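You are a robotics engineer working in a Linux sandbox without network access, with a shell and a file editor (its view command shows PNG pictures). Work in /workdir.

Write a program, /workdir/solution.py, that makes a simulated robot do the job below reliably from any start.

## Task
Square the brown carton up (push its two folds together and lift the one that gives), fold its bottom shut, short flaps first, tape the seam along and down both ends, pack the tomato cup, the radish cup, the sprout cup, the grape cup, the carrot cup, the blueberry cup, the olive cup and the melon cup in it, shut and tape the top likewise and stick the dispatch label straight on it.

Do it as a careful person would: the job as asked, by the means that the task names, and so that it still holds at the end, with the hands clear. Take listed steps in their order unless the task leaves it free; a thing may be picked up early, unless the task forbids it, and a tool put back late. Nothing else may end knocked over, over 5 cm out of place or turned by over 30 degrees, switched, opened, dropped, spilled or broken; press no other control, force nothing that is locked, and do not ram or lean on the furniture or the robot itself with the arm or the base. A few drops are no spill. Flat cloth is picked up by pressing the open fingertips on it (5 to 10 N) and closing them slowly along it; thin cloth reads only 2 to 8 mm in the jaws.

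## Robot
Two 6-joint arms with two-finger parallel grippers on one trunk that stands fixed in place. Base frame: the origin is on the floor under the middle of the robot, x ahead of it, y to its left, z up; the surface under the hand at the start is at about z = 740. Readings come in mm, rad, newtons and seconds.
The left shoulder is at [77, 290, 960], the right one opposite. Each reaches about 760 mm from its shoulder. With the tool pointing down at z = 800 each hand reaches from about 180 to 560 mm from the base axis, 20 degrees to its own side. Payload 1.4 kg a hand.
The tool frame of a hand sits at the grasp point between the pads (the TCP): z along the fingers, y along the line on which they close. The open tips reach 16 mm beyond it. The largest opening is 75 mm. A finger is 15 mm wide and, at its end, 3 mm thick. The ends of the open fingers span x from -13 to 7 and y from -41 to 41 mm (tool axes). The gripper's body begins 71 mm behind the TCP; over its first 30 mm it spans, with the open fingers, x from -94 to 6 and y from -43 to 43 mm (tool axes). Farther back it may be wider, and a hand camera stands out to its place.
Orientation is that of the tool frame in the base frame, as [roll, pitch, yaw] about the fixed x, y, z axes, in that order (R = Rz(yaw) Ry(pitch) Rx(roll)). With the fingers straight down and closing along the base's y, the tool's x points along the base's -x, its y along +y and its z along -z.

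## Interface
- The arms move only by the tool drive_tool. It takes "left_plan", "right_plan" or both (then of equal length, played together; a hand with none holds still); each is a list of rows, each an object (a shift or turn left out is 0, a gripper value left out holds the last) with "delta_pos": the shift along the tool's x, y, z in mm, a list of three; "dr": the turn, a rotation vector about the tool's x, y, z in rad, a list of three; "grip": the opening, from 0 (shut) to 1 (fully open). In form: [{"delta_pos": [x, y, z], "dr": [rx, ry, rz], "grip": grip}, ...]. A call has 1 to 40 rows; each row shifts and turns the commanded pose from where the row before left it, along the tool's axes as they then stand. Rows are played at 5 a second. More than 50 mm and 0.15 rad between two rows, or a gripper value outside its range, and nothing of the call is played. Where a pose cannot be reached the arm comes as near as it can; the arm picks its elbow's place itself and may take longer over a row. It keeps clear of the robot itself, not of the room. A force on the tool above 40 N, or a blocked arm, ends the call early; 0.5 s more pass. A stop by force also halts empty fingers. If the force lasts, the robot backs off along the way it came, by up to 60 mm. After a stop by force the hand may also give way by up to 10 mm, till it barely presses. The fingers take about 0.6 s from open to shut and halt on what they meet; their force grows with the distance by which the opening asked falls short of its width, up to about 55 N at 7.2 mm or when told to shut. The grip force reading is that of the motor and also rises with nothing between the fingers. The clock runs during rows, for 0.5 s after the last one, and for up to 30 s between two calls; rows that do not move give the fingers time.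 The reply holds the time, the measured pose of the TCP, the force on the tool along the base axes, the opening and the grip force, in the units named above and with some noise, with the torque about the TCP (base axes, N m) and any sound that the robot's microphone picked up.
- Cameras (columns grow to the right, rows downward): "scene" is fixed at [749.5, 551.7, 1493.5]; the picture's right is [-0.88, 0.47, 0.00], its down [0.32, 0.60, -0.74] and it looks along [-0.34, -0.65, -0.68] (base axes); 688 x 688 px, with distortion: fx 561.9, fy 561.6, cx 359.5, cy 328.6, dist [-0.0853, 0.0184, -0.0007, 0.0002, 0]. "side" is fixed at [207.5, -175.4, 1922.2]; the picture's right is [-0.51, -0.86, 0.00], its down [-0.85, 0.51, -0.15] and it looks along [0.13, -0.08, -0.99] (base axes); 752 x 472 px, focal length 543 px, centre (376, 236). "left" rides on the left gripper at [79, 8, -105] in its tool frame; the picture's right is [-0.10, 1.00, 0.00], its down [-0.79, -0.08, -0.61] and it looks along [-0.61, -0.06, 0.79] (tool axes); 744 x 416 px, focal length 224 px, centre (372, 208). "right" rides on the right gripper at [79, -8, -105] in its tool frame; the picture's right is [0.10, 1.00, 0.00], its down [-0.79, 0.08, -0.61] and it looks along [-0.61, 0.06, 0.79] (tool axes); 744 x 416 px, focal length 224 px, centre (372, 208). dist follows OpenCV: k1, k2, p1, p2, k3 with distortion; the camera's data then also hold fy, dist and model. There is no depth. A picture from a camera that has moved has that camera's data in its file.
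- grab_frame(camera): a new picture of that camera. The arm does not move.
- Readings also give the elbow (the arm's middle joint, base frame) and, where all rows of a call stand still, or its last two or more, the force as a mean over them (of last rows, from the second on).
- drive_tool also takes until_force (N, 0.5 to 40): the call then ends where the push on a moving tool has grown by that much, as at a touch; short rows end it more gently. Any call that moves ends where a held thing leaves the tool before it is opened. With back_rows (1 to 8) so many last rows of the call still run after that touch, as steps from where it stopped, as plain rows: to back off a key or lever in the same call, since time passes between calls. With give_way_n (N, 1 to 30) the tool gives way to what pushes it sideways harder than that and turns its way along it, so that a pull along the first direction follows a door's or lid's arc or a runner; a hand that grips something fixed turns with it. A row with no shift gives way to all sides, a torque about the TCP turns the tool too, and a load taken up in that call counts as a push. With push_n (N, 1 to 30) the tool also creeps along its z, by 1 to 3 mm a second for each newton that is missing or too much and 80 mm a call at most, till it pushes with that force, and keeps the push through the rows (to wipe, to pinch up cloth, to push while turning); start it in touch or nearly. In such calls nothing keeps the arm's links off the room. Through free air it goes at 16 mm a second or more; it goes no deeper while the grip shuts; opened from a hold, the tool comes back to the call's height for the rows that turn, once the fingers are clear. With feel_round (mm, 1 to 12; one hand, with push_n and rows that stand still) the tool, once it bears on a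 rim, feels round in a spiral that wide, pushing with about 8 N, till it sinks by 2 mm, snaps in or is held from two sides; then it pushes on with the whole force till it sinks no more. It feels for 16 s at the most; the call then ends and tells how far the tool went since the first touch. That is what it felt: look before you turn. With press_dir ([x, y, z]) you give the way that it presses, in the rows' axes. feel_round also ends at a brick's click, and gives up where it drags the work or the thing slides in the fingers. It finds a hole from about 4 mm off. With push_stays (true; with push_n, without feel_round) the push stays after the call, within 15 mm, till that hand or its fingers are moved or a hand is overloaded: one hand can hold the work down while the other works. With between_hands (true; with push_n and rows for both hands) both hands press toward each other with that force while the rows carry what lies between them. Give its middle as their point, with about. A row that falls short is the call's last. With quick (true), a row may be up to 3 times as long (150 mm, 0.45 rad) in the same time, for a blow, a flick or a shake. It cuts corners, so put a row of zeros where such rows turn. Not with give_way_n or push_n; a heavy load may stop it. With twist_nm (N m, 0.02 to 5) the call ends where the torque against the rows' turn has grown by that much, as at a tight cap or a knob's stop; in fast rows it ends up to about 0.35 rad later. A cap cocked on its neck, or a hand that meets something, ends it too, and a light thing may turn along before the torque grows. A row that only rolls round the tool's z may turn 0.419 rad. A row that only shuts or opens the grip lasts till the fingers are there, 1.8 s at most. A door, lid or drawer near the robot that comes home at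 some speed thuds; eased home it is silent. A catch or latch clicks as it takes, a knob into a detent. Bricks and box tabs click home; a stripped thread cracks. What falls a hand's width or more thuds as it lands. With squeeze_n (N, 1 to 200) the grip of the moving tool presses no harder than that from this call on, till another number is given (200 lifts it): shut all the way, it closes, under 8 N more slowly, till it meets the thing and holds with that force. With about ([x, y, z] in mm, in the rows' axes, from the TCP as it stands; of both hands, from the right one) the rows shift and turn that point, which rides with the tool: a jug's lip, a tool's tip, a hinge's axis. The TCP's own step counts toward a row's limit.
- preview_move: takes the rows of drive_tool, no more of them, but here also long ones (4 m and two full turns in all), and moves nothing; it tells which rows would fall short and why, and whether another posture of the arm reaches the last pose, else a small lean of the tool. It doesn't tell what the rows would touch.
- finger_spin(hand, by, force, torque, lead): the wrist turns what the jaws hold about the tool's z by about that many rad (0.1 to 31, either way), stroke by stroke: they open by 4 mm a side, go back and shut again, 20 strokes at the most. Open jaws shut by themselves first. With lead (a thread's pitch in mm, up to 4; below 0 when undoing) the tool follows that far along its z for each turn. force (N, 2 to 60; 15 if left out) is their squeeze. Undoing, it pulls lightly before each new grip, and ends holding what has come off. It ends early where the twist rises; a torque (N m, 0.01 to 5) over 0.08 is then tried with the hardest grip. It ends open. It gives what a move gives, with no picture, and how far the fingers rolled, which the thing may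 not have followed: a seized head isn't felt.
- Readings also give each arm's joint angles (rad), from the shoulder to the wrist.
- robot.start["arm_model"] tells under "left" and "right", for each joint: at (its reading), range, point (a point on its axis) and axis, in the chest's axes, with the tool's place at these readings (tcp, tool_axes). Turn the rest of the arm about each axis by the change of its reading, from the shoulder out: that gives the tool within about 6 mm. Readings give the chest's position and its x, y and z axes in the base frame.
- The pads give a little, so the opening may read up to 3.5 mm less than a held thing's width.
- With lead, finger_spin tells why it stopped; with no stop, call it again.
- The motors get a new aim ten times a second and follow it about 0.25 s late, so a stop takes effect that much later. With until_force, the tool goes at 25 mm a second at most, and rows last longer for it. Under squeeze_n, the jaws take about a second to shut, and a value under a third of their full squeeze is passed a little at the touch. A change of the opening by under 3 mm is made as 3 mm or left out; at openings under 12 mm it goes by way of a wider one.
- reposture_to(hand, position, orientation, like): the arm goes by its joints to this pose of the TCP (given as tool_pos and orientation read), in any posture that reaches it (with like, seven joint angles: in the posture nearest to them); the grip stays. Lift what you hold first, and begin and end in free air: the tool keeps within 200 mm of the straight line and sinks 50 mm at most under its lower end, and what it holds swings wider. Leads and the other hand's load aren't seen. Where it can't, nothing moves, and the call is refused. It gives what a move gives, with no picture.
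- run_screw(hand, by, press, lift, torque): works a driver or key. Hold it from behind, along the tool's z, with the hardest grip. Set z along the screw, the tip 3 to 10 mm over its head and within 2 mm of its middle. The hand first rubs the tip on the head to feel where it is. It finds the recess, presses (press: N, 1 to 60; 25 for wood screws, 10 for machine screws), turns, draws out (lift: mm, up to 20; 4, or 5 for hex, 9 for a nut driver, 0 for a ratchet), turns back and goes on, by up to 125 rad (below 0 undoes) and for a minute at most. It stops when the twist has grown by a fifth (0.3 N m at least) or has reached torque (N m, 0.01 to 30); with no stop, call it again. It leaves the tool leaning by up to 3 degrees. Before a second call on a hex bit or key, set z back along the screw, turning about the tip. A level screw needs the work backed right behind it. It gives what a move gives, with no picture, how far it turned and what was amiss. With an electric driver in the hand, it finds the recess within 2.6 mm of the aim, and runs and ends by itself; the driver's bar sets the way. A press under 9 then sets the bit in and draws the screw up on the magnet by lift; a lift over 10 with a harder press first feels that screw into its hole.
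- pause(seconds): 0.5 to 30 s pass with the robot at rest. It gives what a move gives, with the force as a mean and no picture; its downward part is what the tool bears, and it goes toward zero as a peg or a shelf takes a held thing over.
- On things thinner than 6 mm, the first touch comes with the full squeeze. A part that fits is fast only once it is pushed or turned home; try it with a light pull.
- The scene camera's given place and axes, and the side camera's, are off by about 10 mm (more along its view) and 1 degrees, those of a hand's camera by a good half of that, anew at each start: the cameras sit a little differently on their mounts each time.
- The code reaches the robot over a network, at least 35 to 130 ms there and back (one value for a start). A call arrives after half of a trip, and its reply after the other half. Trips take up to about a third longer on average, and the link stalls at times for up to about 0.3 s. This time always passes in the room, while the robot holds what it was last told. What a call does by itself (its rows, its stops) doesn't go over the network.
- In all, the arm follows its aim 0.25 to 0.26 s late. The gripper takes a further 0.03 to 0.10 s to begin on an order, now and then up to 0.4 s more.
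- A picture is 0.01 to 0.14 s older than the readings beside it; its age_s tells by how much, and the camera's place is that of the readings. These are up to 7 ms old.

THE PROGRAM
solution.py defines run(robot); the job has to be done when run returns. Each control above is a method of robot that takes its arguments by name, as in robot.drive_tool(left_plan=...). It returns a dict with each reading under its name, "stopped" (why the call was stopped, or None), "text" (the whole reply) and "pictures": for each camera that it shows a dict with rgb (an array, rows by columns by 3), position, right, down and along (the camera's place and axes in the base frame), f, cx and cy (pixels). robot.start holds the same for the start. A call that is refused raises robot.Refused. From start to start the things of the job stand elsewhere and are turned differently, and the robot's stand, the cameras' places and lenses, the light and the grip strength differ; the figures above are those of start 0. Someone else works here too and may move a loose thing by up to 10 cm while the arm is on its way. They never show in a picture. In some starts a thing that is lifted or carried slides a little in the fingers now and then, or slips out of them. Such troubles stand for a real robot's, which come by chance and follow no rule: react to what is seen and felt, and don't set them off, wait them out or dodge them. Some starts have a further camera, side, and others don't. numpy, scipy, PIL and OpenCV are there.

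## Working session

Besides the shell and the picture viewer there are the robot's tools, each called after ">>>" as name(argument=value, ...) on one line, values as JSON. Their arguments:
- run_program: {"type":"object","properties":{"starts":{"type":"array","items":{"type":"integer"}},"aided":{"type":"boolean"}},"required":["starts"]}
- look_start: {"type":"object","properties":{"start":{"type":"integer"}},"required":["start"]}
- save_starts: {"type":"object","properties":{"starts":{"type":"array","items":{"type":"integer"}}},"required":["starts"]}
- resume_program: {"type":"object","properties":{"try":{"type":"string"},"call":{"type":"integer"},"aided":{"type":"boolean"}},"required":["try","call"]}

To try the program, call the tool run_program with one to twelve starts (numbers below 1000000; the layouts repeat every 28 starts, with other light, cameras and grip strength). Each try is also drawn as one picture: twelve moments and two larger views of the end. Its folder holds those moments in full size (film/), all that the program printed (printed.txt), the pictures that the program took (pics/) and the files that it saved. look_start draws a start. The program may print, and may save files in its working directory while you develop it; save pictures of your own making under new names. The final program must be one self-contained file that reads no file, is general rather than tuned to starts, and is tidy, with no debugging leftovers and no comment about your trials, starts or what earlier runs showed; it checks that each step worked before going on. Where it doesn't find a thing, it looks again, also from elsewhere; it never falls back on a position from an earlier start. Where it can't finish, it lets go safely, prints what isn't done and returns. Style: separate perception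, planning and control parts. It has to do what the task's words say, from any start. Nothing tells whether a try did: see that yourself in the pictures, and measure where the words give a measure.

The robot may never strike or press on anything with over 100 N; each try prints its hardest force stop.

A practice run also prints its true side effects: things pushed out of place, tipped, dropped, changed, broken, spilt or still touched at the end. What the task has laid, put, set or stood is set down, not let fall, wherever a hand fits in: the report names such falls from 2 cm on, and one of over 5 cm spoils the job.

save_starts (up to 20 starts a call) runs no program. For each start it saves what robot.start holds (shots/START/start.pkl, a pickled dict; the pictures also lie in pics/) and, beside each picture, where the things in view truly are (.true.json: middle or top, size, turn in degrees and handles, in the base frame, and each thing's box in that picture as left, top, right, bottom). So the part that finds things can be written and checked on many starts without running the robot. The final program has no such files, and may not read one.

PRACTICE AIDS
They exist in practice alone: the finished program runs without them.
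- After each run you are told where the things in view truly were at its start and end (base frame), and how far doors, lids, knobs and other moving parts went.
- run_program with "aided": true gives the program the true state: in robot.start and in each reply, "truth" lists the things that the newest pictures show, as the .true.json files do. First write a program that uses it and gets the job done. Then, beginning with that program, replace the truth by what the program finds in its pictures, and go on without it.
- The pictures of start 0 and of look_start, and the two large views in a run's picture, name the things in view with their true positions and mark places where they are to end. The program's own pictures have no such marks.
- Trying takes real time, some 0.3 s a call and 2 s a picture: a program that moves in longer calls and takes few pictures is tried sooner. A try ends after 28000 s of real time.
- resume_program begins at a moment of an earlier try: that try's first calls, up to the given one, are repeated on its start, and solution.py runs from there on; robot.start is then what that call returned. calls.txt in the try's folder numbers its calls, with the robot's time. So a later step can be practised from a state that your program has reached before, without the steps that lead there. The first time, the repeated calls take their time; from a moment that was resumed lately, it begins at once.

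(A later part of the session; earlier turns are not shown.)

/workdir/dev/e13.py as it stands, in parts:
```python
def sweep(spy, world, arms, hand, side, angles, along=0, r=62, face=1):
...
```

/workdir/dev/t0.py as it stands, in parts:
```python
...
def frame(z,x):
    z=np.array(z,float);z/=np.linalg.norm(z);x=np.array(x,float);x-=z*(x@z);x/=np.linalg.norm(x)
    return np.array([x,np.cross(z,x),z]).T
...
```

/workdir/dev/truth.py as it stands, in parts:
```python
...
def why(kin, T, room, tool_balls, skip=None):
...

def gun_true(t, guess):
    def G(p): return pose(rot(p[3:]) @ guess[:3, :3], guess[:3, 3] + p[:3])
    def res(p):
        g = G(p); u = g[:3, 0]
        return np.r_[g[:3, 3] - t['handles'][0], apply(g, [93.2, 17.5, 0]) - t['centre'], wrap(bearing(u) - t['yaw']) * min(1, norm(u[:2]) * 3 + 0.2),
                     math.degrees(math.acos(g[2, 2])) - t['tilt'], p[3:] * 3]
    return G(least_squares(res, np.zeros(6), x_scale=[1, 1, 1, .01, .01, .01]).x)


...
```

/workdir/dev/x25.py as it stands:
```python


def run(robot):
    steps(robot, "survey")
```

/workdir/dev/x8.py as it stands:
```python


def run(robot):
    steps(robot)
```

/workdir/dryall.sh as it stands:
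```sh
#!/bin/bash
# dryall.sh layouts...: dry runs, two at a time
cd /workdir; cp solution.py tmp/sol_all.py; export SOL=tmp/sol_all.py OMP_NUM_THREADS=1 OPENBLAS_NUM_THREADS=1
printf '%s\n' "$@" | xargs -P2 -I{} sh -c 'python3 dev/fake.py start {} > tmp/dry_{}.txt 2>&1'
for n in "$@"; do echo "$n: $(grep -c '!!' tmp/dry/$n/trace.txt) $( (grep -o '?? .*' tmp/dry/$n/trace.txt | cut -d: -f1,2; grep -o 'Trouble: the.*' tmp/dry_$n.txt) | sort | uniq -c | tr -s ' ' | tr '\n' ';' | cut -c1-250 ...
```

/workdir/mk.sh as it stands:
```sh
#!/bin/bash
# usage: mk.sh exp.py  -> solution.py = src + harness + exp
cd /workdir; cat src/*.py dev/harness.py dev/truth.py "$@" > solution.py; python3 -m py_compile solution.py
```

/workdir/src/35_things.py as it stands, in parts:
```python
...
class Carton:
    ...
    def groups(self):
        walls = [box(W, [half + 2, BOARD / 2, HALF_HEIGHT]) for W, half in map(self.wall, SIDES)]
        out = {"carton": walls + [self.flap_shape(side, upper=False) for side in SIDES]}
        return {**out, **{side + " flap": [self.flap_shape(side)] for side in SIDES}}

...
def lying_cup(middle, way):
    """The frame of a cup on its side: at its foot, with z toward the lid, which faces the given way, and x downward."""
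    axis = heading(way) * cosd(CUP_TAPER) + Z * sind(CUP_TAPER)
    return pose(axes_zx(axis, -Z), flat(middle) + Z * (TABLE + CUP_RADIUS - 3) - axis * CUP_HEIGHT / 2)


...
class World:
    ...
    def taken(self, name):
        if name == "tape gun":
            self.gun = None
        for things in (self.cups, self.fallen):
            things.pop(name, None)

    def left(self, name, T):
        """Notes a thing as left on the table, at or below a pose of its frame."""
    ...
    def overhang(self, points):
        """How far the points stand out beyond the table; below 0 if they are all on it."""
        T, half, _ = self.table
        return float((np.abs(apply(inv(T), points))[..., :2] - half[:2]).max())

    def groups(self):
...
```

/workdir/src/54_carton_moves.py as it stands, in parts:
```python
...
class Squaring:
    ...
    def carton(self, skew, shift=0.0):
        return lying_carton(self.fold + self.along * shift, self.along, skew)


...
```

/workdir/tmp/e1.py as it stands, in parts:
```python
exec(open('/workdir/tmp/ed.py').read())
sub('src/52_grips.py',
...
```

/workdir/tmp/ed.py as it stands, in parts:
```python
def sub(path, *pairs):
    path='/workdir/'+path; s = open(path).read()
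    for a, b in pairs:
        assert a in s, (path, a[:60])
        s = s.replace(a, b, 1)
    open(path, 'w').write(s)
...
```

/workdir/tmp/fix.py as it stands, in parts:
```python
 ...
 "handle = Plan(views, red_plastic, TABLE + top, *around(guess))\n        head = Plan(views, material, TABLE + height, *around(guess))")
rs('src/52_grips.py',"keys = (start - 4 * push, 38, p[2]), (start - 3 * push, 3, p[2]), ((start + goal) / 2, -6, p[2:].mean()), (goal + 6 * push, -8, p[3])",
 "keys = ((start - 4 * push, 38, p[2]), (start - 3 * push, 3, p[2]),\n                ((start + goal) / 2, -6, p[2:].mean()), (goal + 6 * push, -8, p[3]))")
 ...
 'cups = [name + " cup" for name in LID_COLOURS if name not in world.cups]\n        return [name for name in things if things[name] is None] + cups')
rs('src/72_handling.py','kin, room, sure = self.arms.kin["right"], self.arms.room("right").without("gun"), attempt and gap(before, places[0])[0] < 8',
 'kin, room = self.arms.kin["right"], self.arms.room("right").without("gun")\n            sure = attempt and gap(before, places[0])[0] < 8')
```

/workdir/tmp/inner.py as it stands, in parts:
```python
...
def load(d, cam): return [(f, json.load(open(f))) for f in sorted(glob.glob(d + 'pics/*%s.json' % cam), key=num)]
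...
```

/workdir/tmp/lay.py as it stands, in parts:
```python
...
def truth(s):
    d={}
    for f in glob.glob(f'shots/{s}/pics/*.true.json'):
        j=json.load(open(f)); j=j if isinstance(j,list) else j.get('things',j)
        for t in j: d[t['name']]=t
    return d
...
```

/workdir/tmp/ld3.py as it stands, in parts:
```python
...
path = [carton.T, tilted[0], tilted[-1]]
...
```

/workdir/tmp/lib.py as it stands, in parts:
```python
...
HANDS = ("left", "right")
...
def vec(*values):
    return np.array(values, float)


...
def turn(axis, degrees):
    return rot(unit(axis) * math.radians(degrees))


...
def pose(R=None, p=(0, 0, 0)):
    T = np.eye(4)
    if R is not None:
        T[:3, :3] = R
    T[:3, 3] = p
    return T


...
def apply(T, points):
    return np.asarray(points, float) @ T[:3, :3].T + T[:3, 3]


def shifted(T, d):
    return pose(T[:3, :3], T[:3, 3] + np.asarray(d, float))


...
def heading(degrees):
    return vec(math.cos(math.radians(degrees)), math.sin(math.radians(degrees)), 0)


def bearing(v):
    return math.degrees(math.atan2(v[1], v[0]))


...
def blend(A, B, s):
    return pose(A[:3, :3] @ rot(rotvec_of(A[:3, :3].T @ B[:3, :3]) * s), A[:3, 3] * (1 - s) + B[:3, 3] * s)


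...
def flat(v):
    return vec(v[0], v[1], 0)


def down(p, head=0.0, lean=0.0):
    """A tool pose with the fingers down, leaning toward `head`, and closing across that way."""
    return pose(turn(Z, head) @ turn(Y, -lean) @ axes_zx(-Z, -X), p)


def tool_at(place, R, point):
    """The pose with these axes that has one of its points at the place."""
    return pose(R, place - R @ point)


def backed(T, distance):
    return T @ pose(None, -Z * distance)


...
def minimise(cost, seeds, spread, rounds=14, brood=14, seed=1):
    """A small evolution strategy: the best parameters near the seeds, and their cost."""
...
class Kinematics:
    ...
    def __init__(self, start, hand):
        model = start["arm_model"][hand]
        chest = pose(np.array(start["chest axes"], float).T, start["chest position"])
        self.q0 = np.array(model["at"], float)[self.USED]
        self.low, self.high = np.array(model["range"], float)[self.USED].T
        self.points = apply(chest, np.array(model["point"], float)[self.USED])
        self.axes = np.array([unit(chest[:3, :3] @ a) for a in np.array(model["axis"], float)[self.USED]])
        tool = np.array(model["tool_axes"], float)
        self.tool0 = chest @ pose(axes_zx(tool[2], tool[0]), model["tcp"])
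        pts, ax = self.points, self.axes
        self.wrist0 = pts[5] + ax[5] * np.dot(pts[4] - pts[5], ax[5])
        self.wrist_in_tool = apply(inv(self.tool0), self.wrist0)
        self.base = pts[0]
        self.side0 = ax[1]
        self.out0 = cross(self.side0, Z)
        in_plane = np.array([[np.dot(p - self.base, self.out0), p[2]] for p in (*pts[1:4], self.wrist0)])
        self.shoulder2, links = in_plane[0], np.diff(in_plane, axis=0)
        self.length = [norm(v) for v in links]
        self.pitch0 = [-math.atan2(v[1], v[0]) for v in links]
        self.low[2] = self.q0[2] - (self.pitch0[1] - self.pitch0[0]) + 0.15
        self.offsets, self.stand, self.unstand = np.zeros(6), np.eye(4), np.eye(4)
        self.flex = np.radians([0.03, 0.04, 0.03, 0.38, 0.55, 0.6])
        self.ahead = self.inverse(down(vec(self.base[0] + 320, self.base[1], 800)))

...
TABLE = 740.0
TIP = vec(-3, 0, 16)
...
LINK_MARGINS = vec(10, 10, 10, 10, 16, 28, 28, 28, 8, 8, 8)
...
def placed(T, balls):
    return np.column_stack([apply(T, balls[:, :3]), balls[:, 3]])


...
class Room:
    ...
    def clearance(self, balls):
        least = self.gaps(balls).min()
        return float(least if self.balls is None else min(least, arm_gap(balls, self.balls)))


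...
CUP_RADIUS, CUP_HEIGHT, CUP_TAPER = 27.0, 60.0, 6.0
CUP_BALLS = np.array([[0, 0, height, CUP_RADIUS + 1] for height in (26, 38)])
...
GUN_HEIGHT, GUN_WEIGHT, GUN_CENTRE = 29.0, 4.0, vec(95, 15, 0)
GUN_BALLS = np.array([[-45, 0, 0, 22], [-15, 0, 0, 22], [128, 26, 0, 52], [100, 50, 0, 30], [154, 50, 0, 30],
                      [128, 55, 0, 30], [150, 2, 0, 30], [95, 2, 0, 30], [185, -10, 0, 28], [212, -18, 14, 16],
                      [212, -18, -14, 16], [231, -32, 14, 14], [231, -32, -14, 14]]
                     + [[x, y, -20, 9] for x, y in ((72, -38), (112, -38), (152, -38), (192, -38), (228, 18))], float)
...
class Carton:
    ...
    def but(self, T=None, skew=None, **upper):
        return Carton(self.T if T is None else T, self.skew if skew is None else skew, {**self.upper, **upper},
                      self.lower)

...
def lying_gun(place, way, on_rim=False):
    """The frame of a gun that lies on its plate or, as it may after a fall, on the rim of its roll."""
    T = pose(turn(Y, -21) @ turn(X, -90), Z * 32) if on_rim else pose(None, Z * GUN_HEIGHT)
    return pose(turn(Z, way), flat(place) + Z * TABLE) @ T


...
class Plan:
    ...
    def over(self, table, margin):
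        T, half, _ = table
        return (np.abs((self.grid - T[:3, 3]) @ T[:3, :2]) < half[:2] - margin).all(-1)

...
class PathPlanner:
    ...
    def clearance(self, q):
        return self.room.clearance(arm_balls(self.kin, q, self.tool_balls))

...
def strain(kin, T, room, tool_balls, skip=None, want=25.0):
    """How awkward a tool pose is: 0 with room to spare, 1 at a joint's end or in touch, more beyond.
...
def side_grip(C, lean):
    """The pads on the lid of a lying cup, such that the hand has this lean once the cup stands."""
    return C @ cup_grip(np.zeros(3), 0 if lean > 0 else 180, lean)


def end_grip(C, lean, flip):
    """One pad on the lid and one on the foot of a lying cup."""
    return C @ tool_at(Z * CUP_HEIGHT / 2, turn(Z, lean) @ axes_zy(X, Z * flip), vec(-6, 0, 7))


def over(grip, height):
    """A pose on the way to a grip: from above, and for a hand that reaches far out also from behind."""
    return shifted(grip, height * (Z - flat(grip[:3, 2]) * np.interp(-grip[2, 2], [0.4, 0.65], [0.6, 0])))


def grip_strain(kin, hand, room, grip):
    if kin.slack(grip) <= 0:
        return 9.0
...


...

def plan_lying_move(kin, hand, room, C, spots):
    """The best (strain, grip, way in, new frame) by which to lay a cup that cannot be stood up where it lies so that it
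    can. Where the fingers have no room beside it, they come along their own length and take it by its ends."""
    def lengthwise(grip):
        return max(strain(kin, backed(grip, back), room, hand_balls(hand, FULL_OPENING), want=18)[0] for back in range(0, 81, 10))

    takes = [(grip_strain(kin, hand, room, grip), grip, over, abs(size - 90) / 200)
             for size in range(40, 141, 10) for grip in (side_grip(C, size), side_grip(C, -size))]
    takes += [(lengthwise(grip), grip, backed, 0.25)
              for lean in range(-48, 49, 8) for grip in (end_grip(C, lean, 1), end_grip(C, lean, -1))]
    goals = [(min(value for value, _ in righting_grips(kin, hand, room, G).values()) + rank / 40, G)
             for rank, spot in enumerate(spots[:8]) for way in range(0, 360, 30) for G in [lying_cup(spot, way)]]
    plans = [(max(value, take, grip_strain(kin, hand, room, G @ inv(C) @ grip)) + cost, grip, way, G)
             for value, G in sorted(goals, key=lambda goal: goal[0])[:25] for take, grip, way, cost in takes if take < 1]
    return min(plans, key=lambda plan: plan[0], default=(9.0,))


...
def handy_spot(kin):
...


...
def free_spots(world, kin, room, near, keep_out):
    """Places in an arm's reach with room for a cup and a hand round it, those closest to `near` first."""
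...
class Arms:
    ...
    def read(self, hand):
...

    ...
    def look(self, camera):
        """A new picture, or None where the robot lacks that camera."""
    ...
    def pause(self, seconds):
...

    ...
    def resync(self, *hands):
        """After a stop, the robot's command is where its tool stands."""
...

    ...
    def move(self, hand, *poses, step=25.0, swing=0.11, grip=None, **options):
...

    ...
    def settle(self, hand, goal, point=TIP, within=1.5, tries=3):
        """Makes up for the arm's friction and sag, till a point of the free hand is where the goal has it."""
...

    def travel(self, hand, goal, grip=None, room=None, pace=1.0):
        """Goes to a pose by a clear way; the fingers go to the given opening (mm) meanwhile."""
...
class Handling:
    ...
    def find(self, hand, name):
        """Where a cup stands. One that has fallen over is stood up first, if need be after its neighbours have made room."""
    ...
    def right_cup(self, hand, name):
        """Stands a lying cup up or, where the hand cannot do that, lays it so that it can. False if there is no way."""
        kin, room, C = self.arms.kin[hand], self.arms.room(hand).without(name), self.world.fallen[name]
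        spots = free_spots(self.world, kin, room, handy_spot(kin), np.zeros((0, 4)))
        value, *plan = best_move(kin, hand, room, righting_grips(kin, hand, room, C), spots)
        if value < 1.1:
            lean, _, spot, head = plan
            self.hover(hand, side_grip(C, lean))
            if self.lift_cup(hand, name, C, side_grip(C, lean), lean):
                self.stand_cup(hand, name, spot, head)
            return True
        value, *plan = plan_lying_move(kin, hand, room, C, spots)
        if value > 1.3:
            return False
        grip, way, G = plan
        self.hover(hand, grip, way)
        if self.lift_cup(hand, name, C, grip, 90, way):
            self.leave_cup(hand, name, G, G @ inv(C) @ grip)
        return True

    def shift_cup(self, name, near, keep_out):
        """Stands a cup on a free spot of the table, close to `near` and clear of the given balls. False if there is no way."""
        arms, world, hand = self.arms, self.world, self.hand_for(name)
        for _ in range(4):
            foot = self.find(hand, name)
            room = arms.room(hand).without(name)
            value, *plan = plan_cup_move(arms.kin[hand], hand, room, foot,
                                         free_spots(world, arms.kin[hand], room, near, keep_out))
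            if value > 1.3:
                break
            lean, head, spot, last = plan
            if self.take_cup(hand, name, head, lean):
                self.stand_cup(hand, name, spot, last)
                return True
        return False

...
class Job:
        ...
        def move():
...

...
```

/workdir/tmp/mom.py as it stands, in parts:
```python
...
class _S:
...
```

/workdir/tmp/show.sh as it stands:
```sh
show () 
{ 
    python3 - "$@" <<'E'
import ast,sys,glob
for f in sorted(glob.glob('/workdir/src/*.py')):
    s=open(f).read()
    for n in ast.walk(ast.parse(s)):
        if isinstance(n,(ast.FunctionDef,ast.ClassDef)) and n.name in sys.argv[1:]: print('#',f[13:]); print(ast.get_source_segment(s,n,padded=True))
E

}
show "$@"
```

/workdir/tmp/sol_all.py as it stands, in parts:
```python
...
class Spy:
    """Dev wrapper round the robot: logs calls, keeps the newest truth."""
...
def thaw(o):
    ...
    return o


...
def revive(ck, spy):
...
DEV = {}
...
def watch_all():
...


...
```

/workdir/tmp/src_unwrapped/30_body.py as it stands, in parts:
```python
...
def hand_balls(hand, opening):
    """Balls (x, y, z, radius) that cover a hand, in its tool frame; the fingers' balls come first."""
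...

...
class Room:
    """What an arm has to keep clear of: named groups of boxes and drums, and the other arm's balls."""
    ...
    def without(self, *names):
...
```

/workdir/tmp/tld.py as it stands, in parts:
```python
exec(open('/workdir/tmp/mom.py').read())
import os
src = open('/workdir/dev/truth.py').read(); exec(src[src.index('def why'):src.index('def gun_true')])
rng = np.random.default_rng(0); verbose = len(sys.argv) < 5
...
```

View /workdir/tmp/m.png

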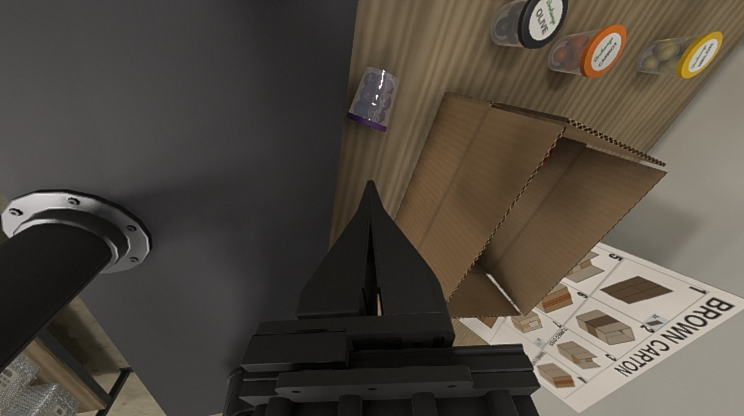

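```bash
cd /workdir && cat > tmp/t415.py <<'EOF'
exec(open('/workdir/tmp/mom.py').read())
import os, json
src = open('/workdir/dev/truth.py').read(); exec(src[src.index('def why'):src.index('def gun_true')])
f = max(glob.glob('/workdir/tmp/dry/23/ck_*_turn_over.pkl'), key=os.path.getmtime)
job = revive(pickle.load(open(f, 'rb')), _S()); w, arms = job.world, job.arms
j = json.load(open('runs/157_start415/pics/601_left.json'))
def ground(u, v, z):
    d = np.array(j['along']) + np.array(j['right']) * (u - j['cx']) / j['f'] + np.array(j['down']) * (v - j['cy']) / j['f']
    return np.array(j['position']) + d * (z - j['position'][2]) / d[2]
way = bearing(ground(368, 121, 766) - ground(379, 72, 760)); print('axis', round(way), w.carton.T[:3, 3], w.overhang(vec(212, 136, 740)))
for n in ('tomato', 'radish', 'sprout'): w.taken(n)
C = lying_cup(vec(212, 136, 0), way); w.left('grape', C)
kin, room = arms.kin['left'], Room(w.groups()).without('grape'); H = hand_balls('left', 75)
spots = free_spots(w, kin, room, handy_spot(kin), np.zeros((0, 4)))
print(plan_lying_move(kin, 'left', room, C, spots)[0])
if len(sys.argv) > 1:
    for l in (-130, -110, -90, -70, -50, 50, 70, 90, 110, 130):
        g = side_grip(C, l); print(l, g[:3, 2].round(2), round(grip_strain(kin, 'left', room, g), 2), why(kin, g, room, H), '|', why(kin, over(g, 70), room, H))
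    for l in (-32, -16, 0, 16, 32):
        print('end', l, end_grip(C, l, 1)[:3, 2].round(2), [why(kin, end_grip(C, l, f), room, H) + ' | ' + why(kin, backed(end_grip(C, l, f), 80), room, H) for f in (1, -1)])
EOF
python3 tmp/t415.py v; grep -n "robot" src/30_body.py src/35_things.py src/50_paths.py | head -8 | cut -c1-170
```

```text
axis -94 [394.  30. 790.] -55.773596261514
9.0
-130 [-0.06 -0.72 -0.69] 2.42 j2 0.21 robot/b7 -26 | j2 0.23 robot/b8 -24
-110 [-0.03 -0.44 -0.9 ] 2.5 j5 0.07 robot/b7 -27 | j5 0.07 robot/b10 -21
-90 [-0.01 -0.1  -0.99] 9.0 j5 -0.15 robot/b7 -29 | j5 -0.15 robot/b2 -13
-70 [ 0.02  0.24 -0.97] 9.0 j5 -0.36 robot/b7 -30 | j5 -0.36 robot/b2 -14
-50 [ 0.04  0.56 -0.83] 9.0 j5 -0.57 robot/b7 -32 | j5 -0.57 robot/b4 -17
50 [ 0.04  0.56 -0.83] 3.0 j3 0.51 robot/b18 -32 | j3 0.30 robot/b21 -36
70 [ 0.02  0.24 -0.97] 2.98 j3 0.83 robot/b21 -36 | j3 0.57 robot/b13 -14
90 [-0.01 -0.1  -0.99] 2.89 j2 0.64 robot/b21 -34 | j2 0.76 robot/b13 -13
110 [-0.03 -0.44 -0.9 ] 2.67 j2 0.39 robot/b20 -30 | j2 0.52 robot/b13 -13
130 [-0.06 -0.72 -0.69] 2.54 j2 0.20 robot/b20 -28 | j2 0.31 robot/b15 -17
end -32 [-0.54 -0.05 -0.84] ['j5 -0.65 near flap/b34 -37 | j5 -0.74 near flap/b30 -6', 'j3 0.63 near flap/b28 -37 | j3 0.31 left flap/b26 -26']
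end -16 [-0.28 -0.08 -0.96] ['j5 -0.47 robot/b10 -32 | j5 -0.55 near flap/b32 -1', 'j2 0.82 near flap/b29 -18 | j3 0.59 left flap/b24 -17']
end 0 [-0.01 -0.1  -0.99] ['j5 -0.27 robot/b10 -50 | j5 -0.30 robot/b17 0', 'j2 0.57 robot/b33 -17 | j2 0.68 near flap/b21 8']
end 16 [ 0.27 -0.12 -0.96] ['j5 -0.05 robot/b25 -61 | j5 0.05 robot/b17 -16', 'j2 0.34 robot/b33 -45 | j2 0.43 robot/b15 -1']
end 32 [ 0.52 -0.13 -0.84] ['j2 0.08 robot/b26 -69 | j2 0.17 robot/b21 -44', 'j2 0.16 robot/b31 -49 | j2 0.23 robot/b13 -26']
src/30_body.py:3:# ======================================================= models: the robot
src/30_body.py:98:    """The free distance between the balls of two arms, less what the robot itself keeps round their links."""
src/30_body.py:114:    "robot": [box(pose(None, [35, 0, 830]), [136, 438, 42]), drum(pose(None, [-60, 0, 1200]), 70, 400),
src/35_things.py:40:    """The carton as a ring of four walls. Its frame has x along the length, toward the robot's right, and z
```

```bash
cd /workdir && bash tmp/show.sh down tool_at rot; grep -n "^TIP" src/*.py; python3 - <<'EOF'
exec(open('/workdir/tmp/ed.py').read())
s = open('src/52_grips.py').read()
a = s.index('def plan_lying_move('); b = s.index('\n\n\n', a)
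s = s[:b] + '''


def plan_sweep(kin, hand, world, room, C):
    """The poses by which the shut fingers push a lying cup out of a corner, and its new frame. None if they cannot."""
    fingers, things = hand_balls(hand, 0), room.without("table")
    middle = flat(apply(C, Z * CUP_HEIGHT / 2)) + Z * (TABLE + 20)

    def poses(p):
        way, R = heading(p[0]), turn(X, p[2]) @ turn(Y, p[3]) @ down(middle, p[4], 0)[:3, :3]
        rim = abs(way @ C[:3, 2]) * CUP_HEIGHT / 2 + abs(way @ C[:3, 1]) * CUP_RADIUS
        start, end = (tool_at(middle + way * (far - rim), R, TIP) for far in (-14, p[1]))
        return [backed(start, 70), backed(start, 35), start, blend(start, end, 0.5), end, backed(shifted(end, -way * 8), 70)]

    def tightness(p):
        cups = [placed(shifted(C, heading(p[0]) * p[1] * share), CUP_BALLS) for share in (0.5, 1)]
        return max(*(strain(kin, T, room, fingers, want=12)[0] for T in poses(p)),
                   *(0.8 - things.clearance(cup) / 30 for cup in cups), 2 + world.overhang(cups[1][0, :3]) / 50)

    def cornered(G):
        return min(4, *(grip_strain(kin, hand, room, side_grip(G, lean)) for lean in (-120, -90, -55, 55, 90, 120)))

    def trouble(p):
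        beyond = max(0, abs(p[1] - 75) - 45)
        return max(0.5, tightness(p)) + 0.25 * max(0.3, cornered(shifted(C, heading(p[0]) * p[1]))) + beyond / 20

    seeds = [(way, 80, 0, pitch, head) for way in range(0, 360, 30) for pitch in (-15, 15) for head in range(0, 360, 90)]
    p = minimise(trouble, seeds, (15, 20, 10, 8, 25), rounds=24, brood=20)[0]
    G = shifted(C, heading(p[0]) * p[1])
    return (poses(p), G) if tightness(p) < 1 and cornered(G) < cornered(C) - 0.3 else None''' + s[b:]
open('src/52_grips.py', 'w').write(s)
sub('src/72_handling.py', ('''        if value > 1.3:
            return False
        grip, way, G = plan
''', '''        if value > 1.3:
            return self.sweep(hand, name, plan_sweep(kin, hand, self.world, room, C))
        grip, way, G = plan
'''), ('''    def shift_cup(self, name, near, keep_out):''', '''    def sweep(self, hand, name, plan):
        """Pushes a lying cup out of a corner. False if there is no plan for that."""
        if plan is None:
            return False
        poses, G = plan
        self.arms.travel(hand, poses[0], grip=0)
        self.arms.settle(hand, poses[0])
        self.arms.move(hand, *poses[1:-1], step=5)
        self.world.left(name, G)
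        self.arms.move(hand, poses[-1], step=12)
        return True

    def shift_cup(self, name, near, keep_out):'''))
EOF
cat src/*.py > tmp/lib.py; cat >> tmp/t415.py <<'EOF'
import time
for x, y, a in ((212, 136, way), (212, 136, 0), (205, 100, 60), (200, 250, 90), (270, 60, 90), (200, 200, 180)):
    C = lying_cup(vec(x, y, 0), a); w.left('grape', C); t = time.time()
    v = plan_lying_move(kin, 'left', room, C, spots)[0]; p = plan_sweep(kin, 'left', w, room, C)
    print((x, y, round(a)), round(v, 2), None if p is None else (apply(p[1], Z * 30).round(), p[0][2][:3, 2].round(2), why(kin, p[0][2], room, hand_balls('left', 0)), round(plan_lying_move(kin, 'left', room, p[1], spots)[0], 2)), round(time.time() - t, 1))
EOF
python3 tmp/t415.py; ./mk.sh dev/x25.py
```

```text
# 10_geometry.py
def rot(rotvec):
    return cv2.Rodrigues(np.asarray(rotvec, float))[0]
# 10_geometry.py
def down(p, head=0.0, lean=0.0):
    """A tool pose with the fingers down, leaning toward `head`, and closing across that way."""
    return pose(turn(Z, head) @ turn(Y, -lean) @ axes_zx(-Z, -X), p)
# 10_geometry.py
def tool_at(place, R, point):
    """The pose with these axes that has one of its points at the place."""
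    return pose(R, place - R @ point)
src/30_body.py:6:TIP = vec(-3, 0, 16)
axis -94 [394.  30. 790.] -55.773596261514
9.0
(212, 136, -94) 9.0 (array([255., 218., 764.]), array([-0.35, -0.57, -0.74]), 'j5 0.43 left flap/b34 8', 0.19) 3.5
(212, 136, 0) 9.0 (array([263., 238., 764.]), array([-0.33, -0.56, -0.76]), 'j5 0.31 robot/b22 7', 0.64) 2.9
(205, 100, 60) 9.0 (array([211., 199., 764.]), array([-0.13, -0.42, -0.9 ]), 'j5 0.02 robot/b22 0', 0.7) 3.8
(200, 250, 90) 0.85 (array([252., 355., 764.]), array([-0.48, -0.41, -0.78]), 'j2 0.62 robot/b2 6', 0.28) 3.8
(270, 60, 90) 9.0 (array([255., 169., 764.]), array([ 0.27, -0.37, -0.89]), 'j2 0.71 near flap/b24 8', 0.23) 3.6
(200, 200, 180) 9.0 None 2.9
```

>>> run_program(starts=[415], aided=true)

```text
start 415: the program ran to its end; ended at 140 s after 58 calls; force stops 0; side effects: none; picture: runs/158_start415/film.png
truly, at the start (base frame, mm): brown carton middle [338.0, -48.0, 742.0], turned -83.0 degrees; tomato cup middle [307.0, 193.0, 770.0], turned 90.0 degrees; brown carton inside top [296.0, -52.0, 828.0], turned -83.0 degrees; radish cup middle [206.0, -649.0, 770.0], turned 16.0 degrees; sprout cup middle [483.0, 360.0, 770.0], turned 57.0 degrees; grape cup middle [220.0, 172.0, 770.0], turned -34.0 degrees; carrot cup middle [482.0, 240.0, 770.0], turned 78.0 degrees; blueberry cup middle [354.0, 340.0, 770.0], turned -123.0 degrees; olive cup middle [547.0, 95.0, 770.0], turned -92.0 degrees; melon cup middle [657.0, 271.0, 770.0], turned 111.0 degrees; dispatch label middle [366.0, -620.0, 815.0], turned -94.0 degrees; brown carton front bottom flap middle [247.0, -58.0, 742.0], turned to 0.0 degrees (shut 90.0, open 0.0); brown carton left bottom flap middle [246.0, -18.0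, 749.0], turned to 0.0 degrees (shut 90.0, open 0.0); brown carton left wall middle [333.0, -8.0, 749.0], turned to 2.0 degrees (shut 90.0, open 0.0); brown carton back bottom flap middle [266.0, -227.0, 752.0], turned to 0.0 degrees (shut 90.0, open 0.0); brown carton left top flap middle [420.0, 2.0, 749.0], turned to 0.0 degrees (shut 90.0, open 0.0)
truly, at the end (base frame, mm): brown carton middle [338.0, -48.0, 742.0], turned -83.0 degrees; tomato cup middle [307.0, 193.0, 770.0], turned 90.0 degrees; brown carton inside top [296.0, -52.0, 828.0], turned -83.0 degrees; radish cup middle [206.0, -649.0, 770.0], turned 16.0 degrees; sprout cup middle [483.0, 360.0, 770.0], turned 57.0 degrees; grape cup middle [220.0, 172.0, 770.0], turned -34.0 degrees; carrot cup middle [482.0, 240.0, 770.0], turned 78.0 degrees; blueberry cup middle [354.0, 340.0, 770.0], turned -123.0 degrees; olive cup middle [547.0, 95.0, 770.0], turned -92.0 degrees; melon cup middle [657.0, 271.0, 770.0], turned 111.0 degrees; dispatch label middle [366.0, -620.0, 815.0], turned -94.0 degrees
truly, parts that move: brown carton front bottom flap turns from 90 (shut) to 0 (open) degrees: 0 at the start, 0 to 0 on the way, 0 at the end; brown carton left bottom flap turns from 90 (shut) to 0 (open) degrees: 0 at the start, 0 to 0 on the way, 0 at the end; brown carton left wall turns from 90 (shut) to 0 (open) degrees: 2 at the start, 2 to 2 on the way, 2 at the end; brown carton back bottom flap turns from 90 (shut) to 0 (open) degrees: 0 at the start, 0 to 0 on the way, 0 at the end; brown carton left top flap turns from 90 (shut) to 0 (open) degrees: 0 at the start, 0 to 0 on the way, 0 at the end; brown carton back wall turns from 90 (shut) to 0 (open) degrees: 178 at the start, 178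 to 178 on the way, 178 at the end; brown carton right bottom flap turns from 90 (shut) to 0 (open) degrees: -0 at the start, -0 to -0 on the way, -0 at the end; brown carton front top flap turns from 90 (shut) to 0 (open) degrees: 0 at the start, 0 to 0 on the way, 0 at the end
[survey 58]
```

```bash
cd /workdir && sed -i 's/if tightness(p) < 1 and cornered/if tightness(p) < 0.8 and cornered/' src/52_grips.py && cat > dev/x27.py <<EOF


def run(robot):
    spy = Spy(robot)
    job = revive(pickle.load(open("/workdir/runs/158_start415/ck_58_survey.pkl", "rb")), spy); spy.arms = job.arms
    DEV.update(spy=spy, job=job, done="x"); watch_all()
    arms, w = job.arms, job.world
    arms.pause(0.5); arms.resync(*HANDS)
    c = thaw(pickle.load(open("/workdir/runs/144_start369/ck_426_turn_over.pkl", "rb"))["job"])["world"].carton
    w.carton = c.but(pose(turn(Z, -95), vec(393, 28, c.T[2, 3])))
    w.gun = lying_gun(vec(308, -473, 769) - turn(Z, 28) @ GUN_CENTRE, 28)
    for n, p in dict(tomato=(459, 111), radish=(349, 124), sprout=(437, -80)).items():
        w.packed.append(n); w.cups[n] = vec(*p, 747)
    w.cups["olive"] = vec(373, 249, 740)
    w.left("grape", lying_cup(vec(212, 136, 0), -94))
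    try:
        print(c.T[:3, 0].round(2), "stands at", job.handling.find("left", "grape"))
    except Exception:
        print("".join(traceback.format_exc().splitlines(True)[-5:]))
    arms.look("scene")
EOF
./mk.sh dev/x27.py
```

```text
(no output)
```

>>> resume_program(try="157_start415", call=560, aided=true)

```text
start 415: the program ran to its end; ended at 1164 s after 11 calls; force stops 0; side effects: none; picture: runs/159_start415/film.png
truly, at the start (base frame, mm): brown carton middle [338.0, -48.0, 742.0], turned -83.0 degrees; tomato cup middle [307.0, 193.0, 770.0], turned 90.0 degrees; brown carton inside top [296.0, -52.0, 828.0], turned -83.0 degrees; radish cup middle [206.0, -649.0, 770.0], turned 16.0 degrees; sprout cup middle [483.0, 360.0, 770.0], turned 57.0 degrees; grape cup middle [220.0, 172.0, 770.0], turned -34.0 degrees; carrot cup middle [482.0, 240.0, 770.0], turned 78.0 degrees; blueberry cup middle [354.0, 340.0, 770.0], turned -123.0 degrees; olive cup middle [547.0, 95.0, 770.0], turned -92.0 degrees; melon cup middle [657.0, 271.0, 770.0], turned 111.0 degrees; dispatch label middle [366.0, -620.0, 815.0], turned -94.0 degrees; brown carton front bottom flap middle [247.0, -58.0, 742.0], turned to 0.0 degrees (shut 90.0, open 0.0); brown carton left bottom flap middle [246.0, -18.0, 749.0], turned to 0.0 degrees (shut 90.0, open 0.0); brown carton left wall middle [333.0, -8.0, 749.0], turned to 2.0 degrees (shut 90.0, open 0.0); brown carton back bottom flap middle [266.0, -227.0, 752.0], turned to 0.0 degrees (shut 90.0, open 0.0); brown carton left top flap middle [420.0, 2.0, 749.0], turned to 0.0 degrees (shut 90.0, open 0.0)
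truly, at the end (base frame, mm): brown carton middle [307.0, 36.0, 790.0], turned 85.0 degrees; tomato cup middle [459.0, 111.0, 777.0], turned -143.0 degrees; brown carton inside top [393.0, 28.0, 748.0], turned 85.0 degrees; radish cup middle [349.0, 124.0, 777.0], turned 162.0 degrees; grape cup middle [212.0, 136.0, 764.0], turned -14.0 degrees; carrot cup middle [482.0, 240.0, 770.0], turned 78.0 degrees; blueberry cup middle [354.0, 340.0, 770.0], turned -123.0 degrees; olive cup middle [373.0, 249.0, 770.0], turned -33.0 degrees; melon cup middle [657.0, 271.0, 770.0], turned 111.0 degrees; dispatch label middle [366.0, -620.0, 815.0], turned -94.0 degrees; brown carton front top flap middle [308.0, 36.0, 881.0], turned to 1.2 degrees (shut 90.0, open 0.0); brown carton right top flap middle [405.0, 151.0, 877.0], turned to -0.0 degrees (shut 90.0, open 0.0); brown carton right wall middle [405.0, 151.0, 790.0], turned to 92.0 degrees (shut 90.0, open 0.0); brown carton front bottom flap middle [350.0, 32.0, 742.0], turned to 90.1 degrees (shut 90.0, open 0.0); brown carton right bottom flap middle [399.0, 108.0, 746.0], turned to 89.9 degrees (shut 90.0, open 0.0); brown carton back top flap middle [478.0, 14.0, 881.0], turned to 1.2 degrees (shut 90.0, open 0.0)
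truly, parts that move: brown carton front bottom flap turns from 90 (shut) to 0 (open) degrees: 0 at the start, -0.6 to 90.5 on the way, 90.1 at the end; brown carton left bottom flap turns from 90 (shut) to 0 (open) degrees: 0 at the start, 0 to 153.6 on the way, 89.9 at the end; brown carton left wall turns from 90 (shut) to 0 (open) degrees: 2 at the start, 2 to 121.5 on the way, 92 at the end; brown carton back bottom flap turns from 90 (shut) to 0 (open) degrees: 0 at the start, -8.4 to 90.4 on the way, 90.1 at the end; brown carton left top flap turns from 90 (shut) to 0 (open) degrees: 0 at the start, 0 to 4.5 on the way, 0.9 at the end; brown carton back wall turns from 90 (shut) to 0 (open) degrees: 178 at the start, 45 to 178 on the way, 88 at the end; brown carton right bottom flap turns from 90 (shut) to 0 (open) degrees: -0 at the start, -0 to 157.3 on the way, 89.9 at the end; brown carton front top flap turns from 90 (shut) to 0 (open) degrees: 0 at the start, 0 to 1.2 on the way, 1.2 at the end
    pad_width = _as_pairs(pad_width, array.ndim, as_index=True)
    raise ValueError("index can't contain negative values")
ValueError: index can't contain negative values
```

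```bash
cd /workdir; grep -n "np.pad" src/*.py dev/harness.py dev/truth.py | cut -c1-170; cut -c1-120 runs/159_start415/trace.txt | tail -12; bash tmp/show.sh locate_lid find_lids | head -60
```

```text
src/30_body.py:43:    one = np.pad(FINGER_EDGES + Y * opening / 2, ((0, 0), (0, 1)))
src/30_body.py:99:    reach = [balls[:, 3] + np.pad(LINK_MARGINS, (len(balls) - len(LINK_MARGINS), 0)) for balls in (a, b)]
 60 1156.9 hand_view:2435   L[229 201 969] e[2 1 0] a0 F[ 2 -1  2] o0.0 
 61 1157.7 anchor left
 62 1157.7 look left ftf=1 rtf=0 rw=92 rbf=89 fbf=90 ([307.0, 36.0, 790.0], 85.0, 90)
      find_lids ol[-2 -3] bl[-2 -2] ca[-1 -2]
 63 1159.9 hand_view:2435   L[ 293  184 1026] e[ 1  2 -1] a1 F[-2 -1 -1] o0.0 
 64 1159.9 look left rtf=0 ftf=1 rw=92 btf=1 rbf=89 ([307.0, 36.0, 790.0], 85.0, 90)
      find_lids ol[-1 -1] ca[-1 -1] bl[-2 -1] sp[ 7 -8]
 65 1161.6 hand_view:2435   L[211 168 965] e[0 0 1] a0 F[ 2 -1  1] o0.0 
 66 1161.6 look left ftf=1 rtf=0 rw=92 rbf=89 fbf=90 ([307.0, 36.0, 790.0], 85.0, 90)
 67 1163.3 hand_view:2435   L[219 144 922] e[-2 -1  1] a1 F[-2  2  0] o0.0 
 68 1163.3 look left ftf=1 rtf=0 rw=92 fbf=90 rbf=89 ([307.0, 36.0, 790.0], 85.0, 90)
 69 1163.3 look scene ftf=1 rtf=0 rw=92 fbf=90 rbf=89 ([307.0, 36.0, 790.0], 85.0, 90)
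# 40_views.py
def find_lids(view, height=TABLE + CUP_HEIGHT, low=(-50, -900), high=(950, 750)):
    """The middles of the upright cups' lids that a picture shows at a height, by name."""
    grid, white = plane_grid(low, high, 2.0, height), view.rgb.min(2)
    pixels = view.project(grid)
    plain = view.at(pixels, white)
    unlettered = cv2.morphologyEx(plain, cv2.MORPH_CLOSE, disc(3))
    steps = []
    for way in map(heading, range(0, 360, 30)):
        inner, outer = (np.roll(image, np.round(-way[:2] * cells).astype(int), (0, 1))
                        for image, cells in ((unlettered, 6.5), (plain, 12)))
        steps.append((np.minimum(inner, unlettered) - outer) / (unlettered + 15))
    score = np.min(steps, axis=0) * (view.inside(pixels) & (view.grain(grid) < 5.0))
    lids = {}
    for at in peaks(cv2.blur(score.astype(np.float32), (3, 3)), 0.1, 10, 24):
        outline = sticker_outline(view, white, grid[at])
        name = outline and lid_name(outline[1])
        if name and name not in lids:
            lids[name] = outline[0]
    return lids
# 40_views.py
def locate_lid(view, name, guess, reach=20.0):
    """The middle of a known lid near a guess, or None. This also works in shade and from far aside."""
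    rays = np.array([heading(way) for way in range(0, 360, 18)])
    places = plane_grid(guess[:2] - reach, guess[:2] + reach, 1.25, guess[2]).reshape(-1, 1, 3)
    pixels = [view.project(places + rays * radius) for radius in (8, 16.5, 22.7)]
    middle, inner, ring = map(view.at, pixels)
    paper = np.percentile(np.concatenate([middle, inner], axis=1), 75, axis=1, keepdims=True) + 1
    ring, misses = ring / paper, []
    for haze in (-0.1, 0.05, 0.2):
        colour = np.array(LID_COLOURS[name]) * (1 - haze) + haze
        shade = np.clip(ring @ colour / (colour @ colour), 0.6, 1.35)
        misses.append(np.minimum(np.linalg.norm(ring - shade[..., None] * colour, axis=2), 0.4).mean(1))
    misfit = np.min(misses, axis=0) + np.minimum(np.linalg.norm(inner / paper - 1, axis=2), 0.5).mean(1) * 0.5 \
        + np.maximum(0, 0.72 - paper.min(2) / paper.max(2))[:, 0] + ~view.inside(pixels[2]).all(1)
    if misfit.min() > 0.34:
        return None
    return np.average(places[:, 0], axis=0, weights=np.maximum(0, misfit.min() + 0.04 - misfit))
```

```bash
cd /workdir && sed -n 92,100p src/30_body.py; sed -n '/^class Room/,/^class PathPlanner/p' src/50_paths.py | head -48; grep -n "clearance(placed\|clearance(cup" src/*.py | cut -c1-150
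```

```text
    def clearance(self, balls):
        least = self.gaps(balls).min()
        return float(least if self.balls is None else min(least, arm_gap(balls, self.balls)))


def arm_gap(a, b):
    """The free distance between the balls of two arms, less what the robot itself keeps round their links."""
    reach = [balls[:, 3] + np.pad(LINK_MARGINS, (len(balls) - len(LINK_MARGINS), 0)) for balls in (a, b)]
    return float((np.sqrt(((a[:, None, :3] - b[None, :, :3]) ** 2).sum(2)) - reach[0][:, None] - reach[1]).min())
src/52_grips.py:95:                   *(0.8 - things.clearance(cup) / 30 for cup in cups), 2 + world.overhang(cups[1][0, :3]) / 50)
src/52_grips.py:256:                   1 - min(things.clearance(placed(way, GUN_BALLS)) for way in (T, lying)) / 60,
src/52_grips.py:257:                   1 - min(head.clearance(placed(shifted(G @ grip, Z * up), fingers)) for up in (0, 40, 80)) / 20]
src/52_grips.py:280:                   1 + world.overhang(apply(there, GUN_BALLS[:, :3])) / 50, 1 - head.clearance(placed(T, fingers)) / 12,
src/52_grips.py:281:                   1 - min(things.clearance(placed(way, GUN_BALLS)) + more for way, more in ((there, 0), (halfway, 15))) / 30]
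src/52_grips.py:327:        values += [1 - things.clearance(placed(G, GUN_BALLS)) / 30,
src/54_carton_moves.py:222:                       1 - bodies[k].clearance(placed(touch.T, balls[len(FINGERS):])) / 25,
src/54_carton_moves.py:223:                       1.5 - bodies[k].clearance(placed(touch.off(25), balls)) / 10]
src/54_carton_moves.py:259:                       1 - body.clearance(placed(first.T, balls[hand][len(FINGERS):])) / 20,
src/54_carton_moves.py:260:                       1.3 - body.clearance(placed(first.off(25), balls[hand])) / 10]
```

```bash
cd /workdir && sed -i 's/0.8 - things.clearance(cup) \/ 30/0.8 - things.gaps(cup).min() \/ 30/' src/52_grips.py && cat src/*.py > tmp/lib.py && python3 -c "
import sys; sys.path.insert(0,'tmp'); from lib import *; print(len(GUN_BALLS), len(LINK_MARGINS))" && ./mk.sh dev/x27.py
```

```text
18 11
```

>>> resume_program(try="157_start415", call=560, aided=true)

```text
start 415: the program ran to its end; ended at 1286 s after 80 calls; force stops 0; side effects: none; picture: runs/160_start415/film.png
truly, at the start (base frame, mm): brown carton middle [338.0, -48.0, 742.0], turned -83.0 degrees; tomato cup middle [307.0, 193.0, 770.0], turned 90.0 degrees; brown carton inside top [296.0, -52.0, 828.0], turned -83.0 degrees; radish cup middle [206.0, -649.0, 770.0], turned 16.0 degrees; sprout cup middle [483.0, 360.0, 770.0], turned 57.0 degrees; grape cup middle [220.0, 172.0, 770.0], turned -34.0 degrees; carrot cup middle [482.0, 240.0, 770.0], turned 78.0 degrees; blueberry cup middle [354.0, 340.0, 770.0], turned -123.0 degrees; olive cup middle [547.0, 95.0, 770.0], turned -92.0 degrees; melon cup middle [657.0, 271.0, 770.0], turned 111.0 degrees; dispatch label middle [366.0, -620.0, 815.0], turned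 -94.0 degrees; brown carton front bottom flap middle [247.0, -58.0, 742.0], turned to 0.0 degrees (shut 90.0, open 0.0); brown carton left bottom flap middle [246.0, -18.0, 749.0], turned to 0.0 degrees (shut 90.0, open 0.0); brown carton left wall middle [333.0, -8.0, 749.0], turned to 2.0 degrees (shut 90.0, open 0.0); brown carton back bottom flap middle [266.0, -227.0, 752.0], turned to 0.0 degrees (shut 90.0, open 0.0); brown carton left top flap middle [420.0, 2.0, 749.0], turned to 0.0 degrees (shut 90.0, open 0.0)
truly, at the end (base frame, mm): brown carton middle [307.0, 36.0, 790.0], turned 85.0 degrees; tomato cup middle [459.0, 111.0, 777.0], turned -143.0 degrees; brown carton inside top [393.0, 28.0, 748.0], turned 85.0 degrees; radish cup middle [349.0, 124.0, 777.0], turned 162.0 degrees; sprout cup middle [437.0, -80.0, 777.0], turned -18.0 degrees; grape cup middle [476.0, 375.0, 770.0], turned -109.0 degrees; carrot cup middle [482.0, 240.0, 770.0], turned 78.0 degrees; blueberry cup middle [354.0, 340.0, 770.0], turned -123.0 degrees; olive cup middle [373.0, 249.0, 770.0], turned -33.0 degrees; melon cup middle [657.0, 271.0, 770.0], turned 111.0 degrees; dispatch label middle [366.0, -620.0, 815.0], turned -94.0 degrees; brown carton right top flap middle [405.0, 151.0, 877.0], turned to -0.0 degrees (shut 90.0, open 0.0); brown carton right wall middle [405.0, 151.0, 790.0], turned to 92.0 degrees (shut 90.0, open 0.0); brown carton right bottom flap middle [399.0, 108.0, 746.0], turned to 89.9 degrees (shut 90.0, open 0.0); red tape gun middle [308.0, -473.0, 769.0], turned 28.0 degrees; brown carton back top flap middle [478.0, 14.0, 881.0], turned to 1.2 degrees (shut 90.0, open 0.0)
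truly, parts that move: brown carton front bottom flap turns from 90 (shut) to 0 (open) degrees: 0 at the start, 0 to 90.1 on the way, 90.1 at the end; brown carton left bottom flap turns from 90 (shut) to 0 (open) degrees: 0 at the start, 0 to 0 on the way, 0 at the end; brown carton left wall turns from 90 (shut) to 0 (open) degrees: 2 at the start, 2 to 2 on the way, 2 at the end; brown carton back bottom flap turns from 90 (shut) to 0 (open) degrees: 0 at the start, 0 to 0 on the way, 0 at the end; brown carton left top flap turns from 90 (shut) to 0 (open) degrees: 0 at the start, 0 to 0 on the way, 0 at the end; brown carton right top flap turns from 90 (shut) to 0 (open) degrees: -0 at the start, -0 to -0 on the way, -0 at the end; brown carton front top flap turns from 90 (shut) to 0 (open) degrees: 1.2 at the start, 1.2 to 1.2 on the way, 1.2 at the end; brown carton right wall turns from 90 (shut) to 0 (open) degrees: 92 at the start, 92 to 92 on the way, 92 at the end
[-0.1 -1.   0. ] stands at [474.2 375.2 740. ]
```

```bash
cd /workdir && grep -o " \(sweep\|leave_cup\|lift_cup\):" runs/160_start415/trace.txt | uniq -c | tr '\n' ' '; awk 'length>130 {print FILENAME": "FNR}' src/*.py; ./mk.sh dev/x8.py; ./dryall.sh 13 7 2>&1 | tail -2 | cut -c1-200; cat src/*.py > solution.py && cp solution.py tmp/final_v7.py && python3 -m py_compile solution.py && grep -c "truth\|DEV\|open(" solution.py
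```

```text
      8  sweep:       3  lift_cup:       3  leave_cup:       3  lift_cup:       3  leave_cup: 13: 0   t=1416
7: 0   t=1447
0
```

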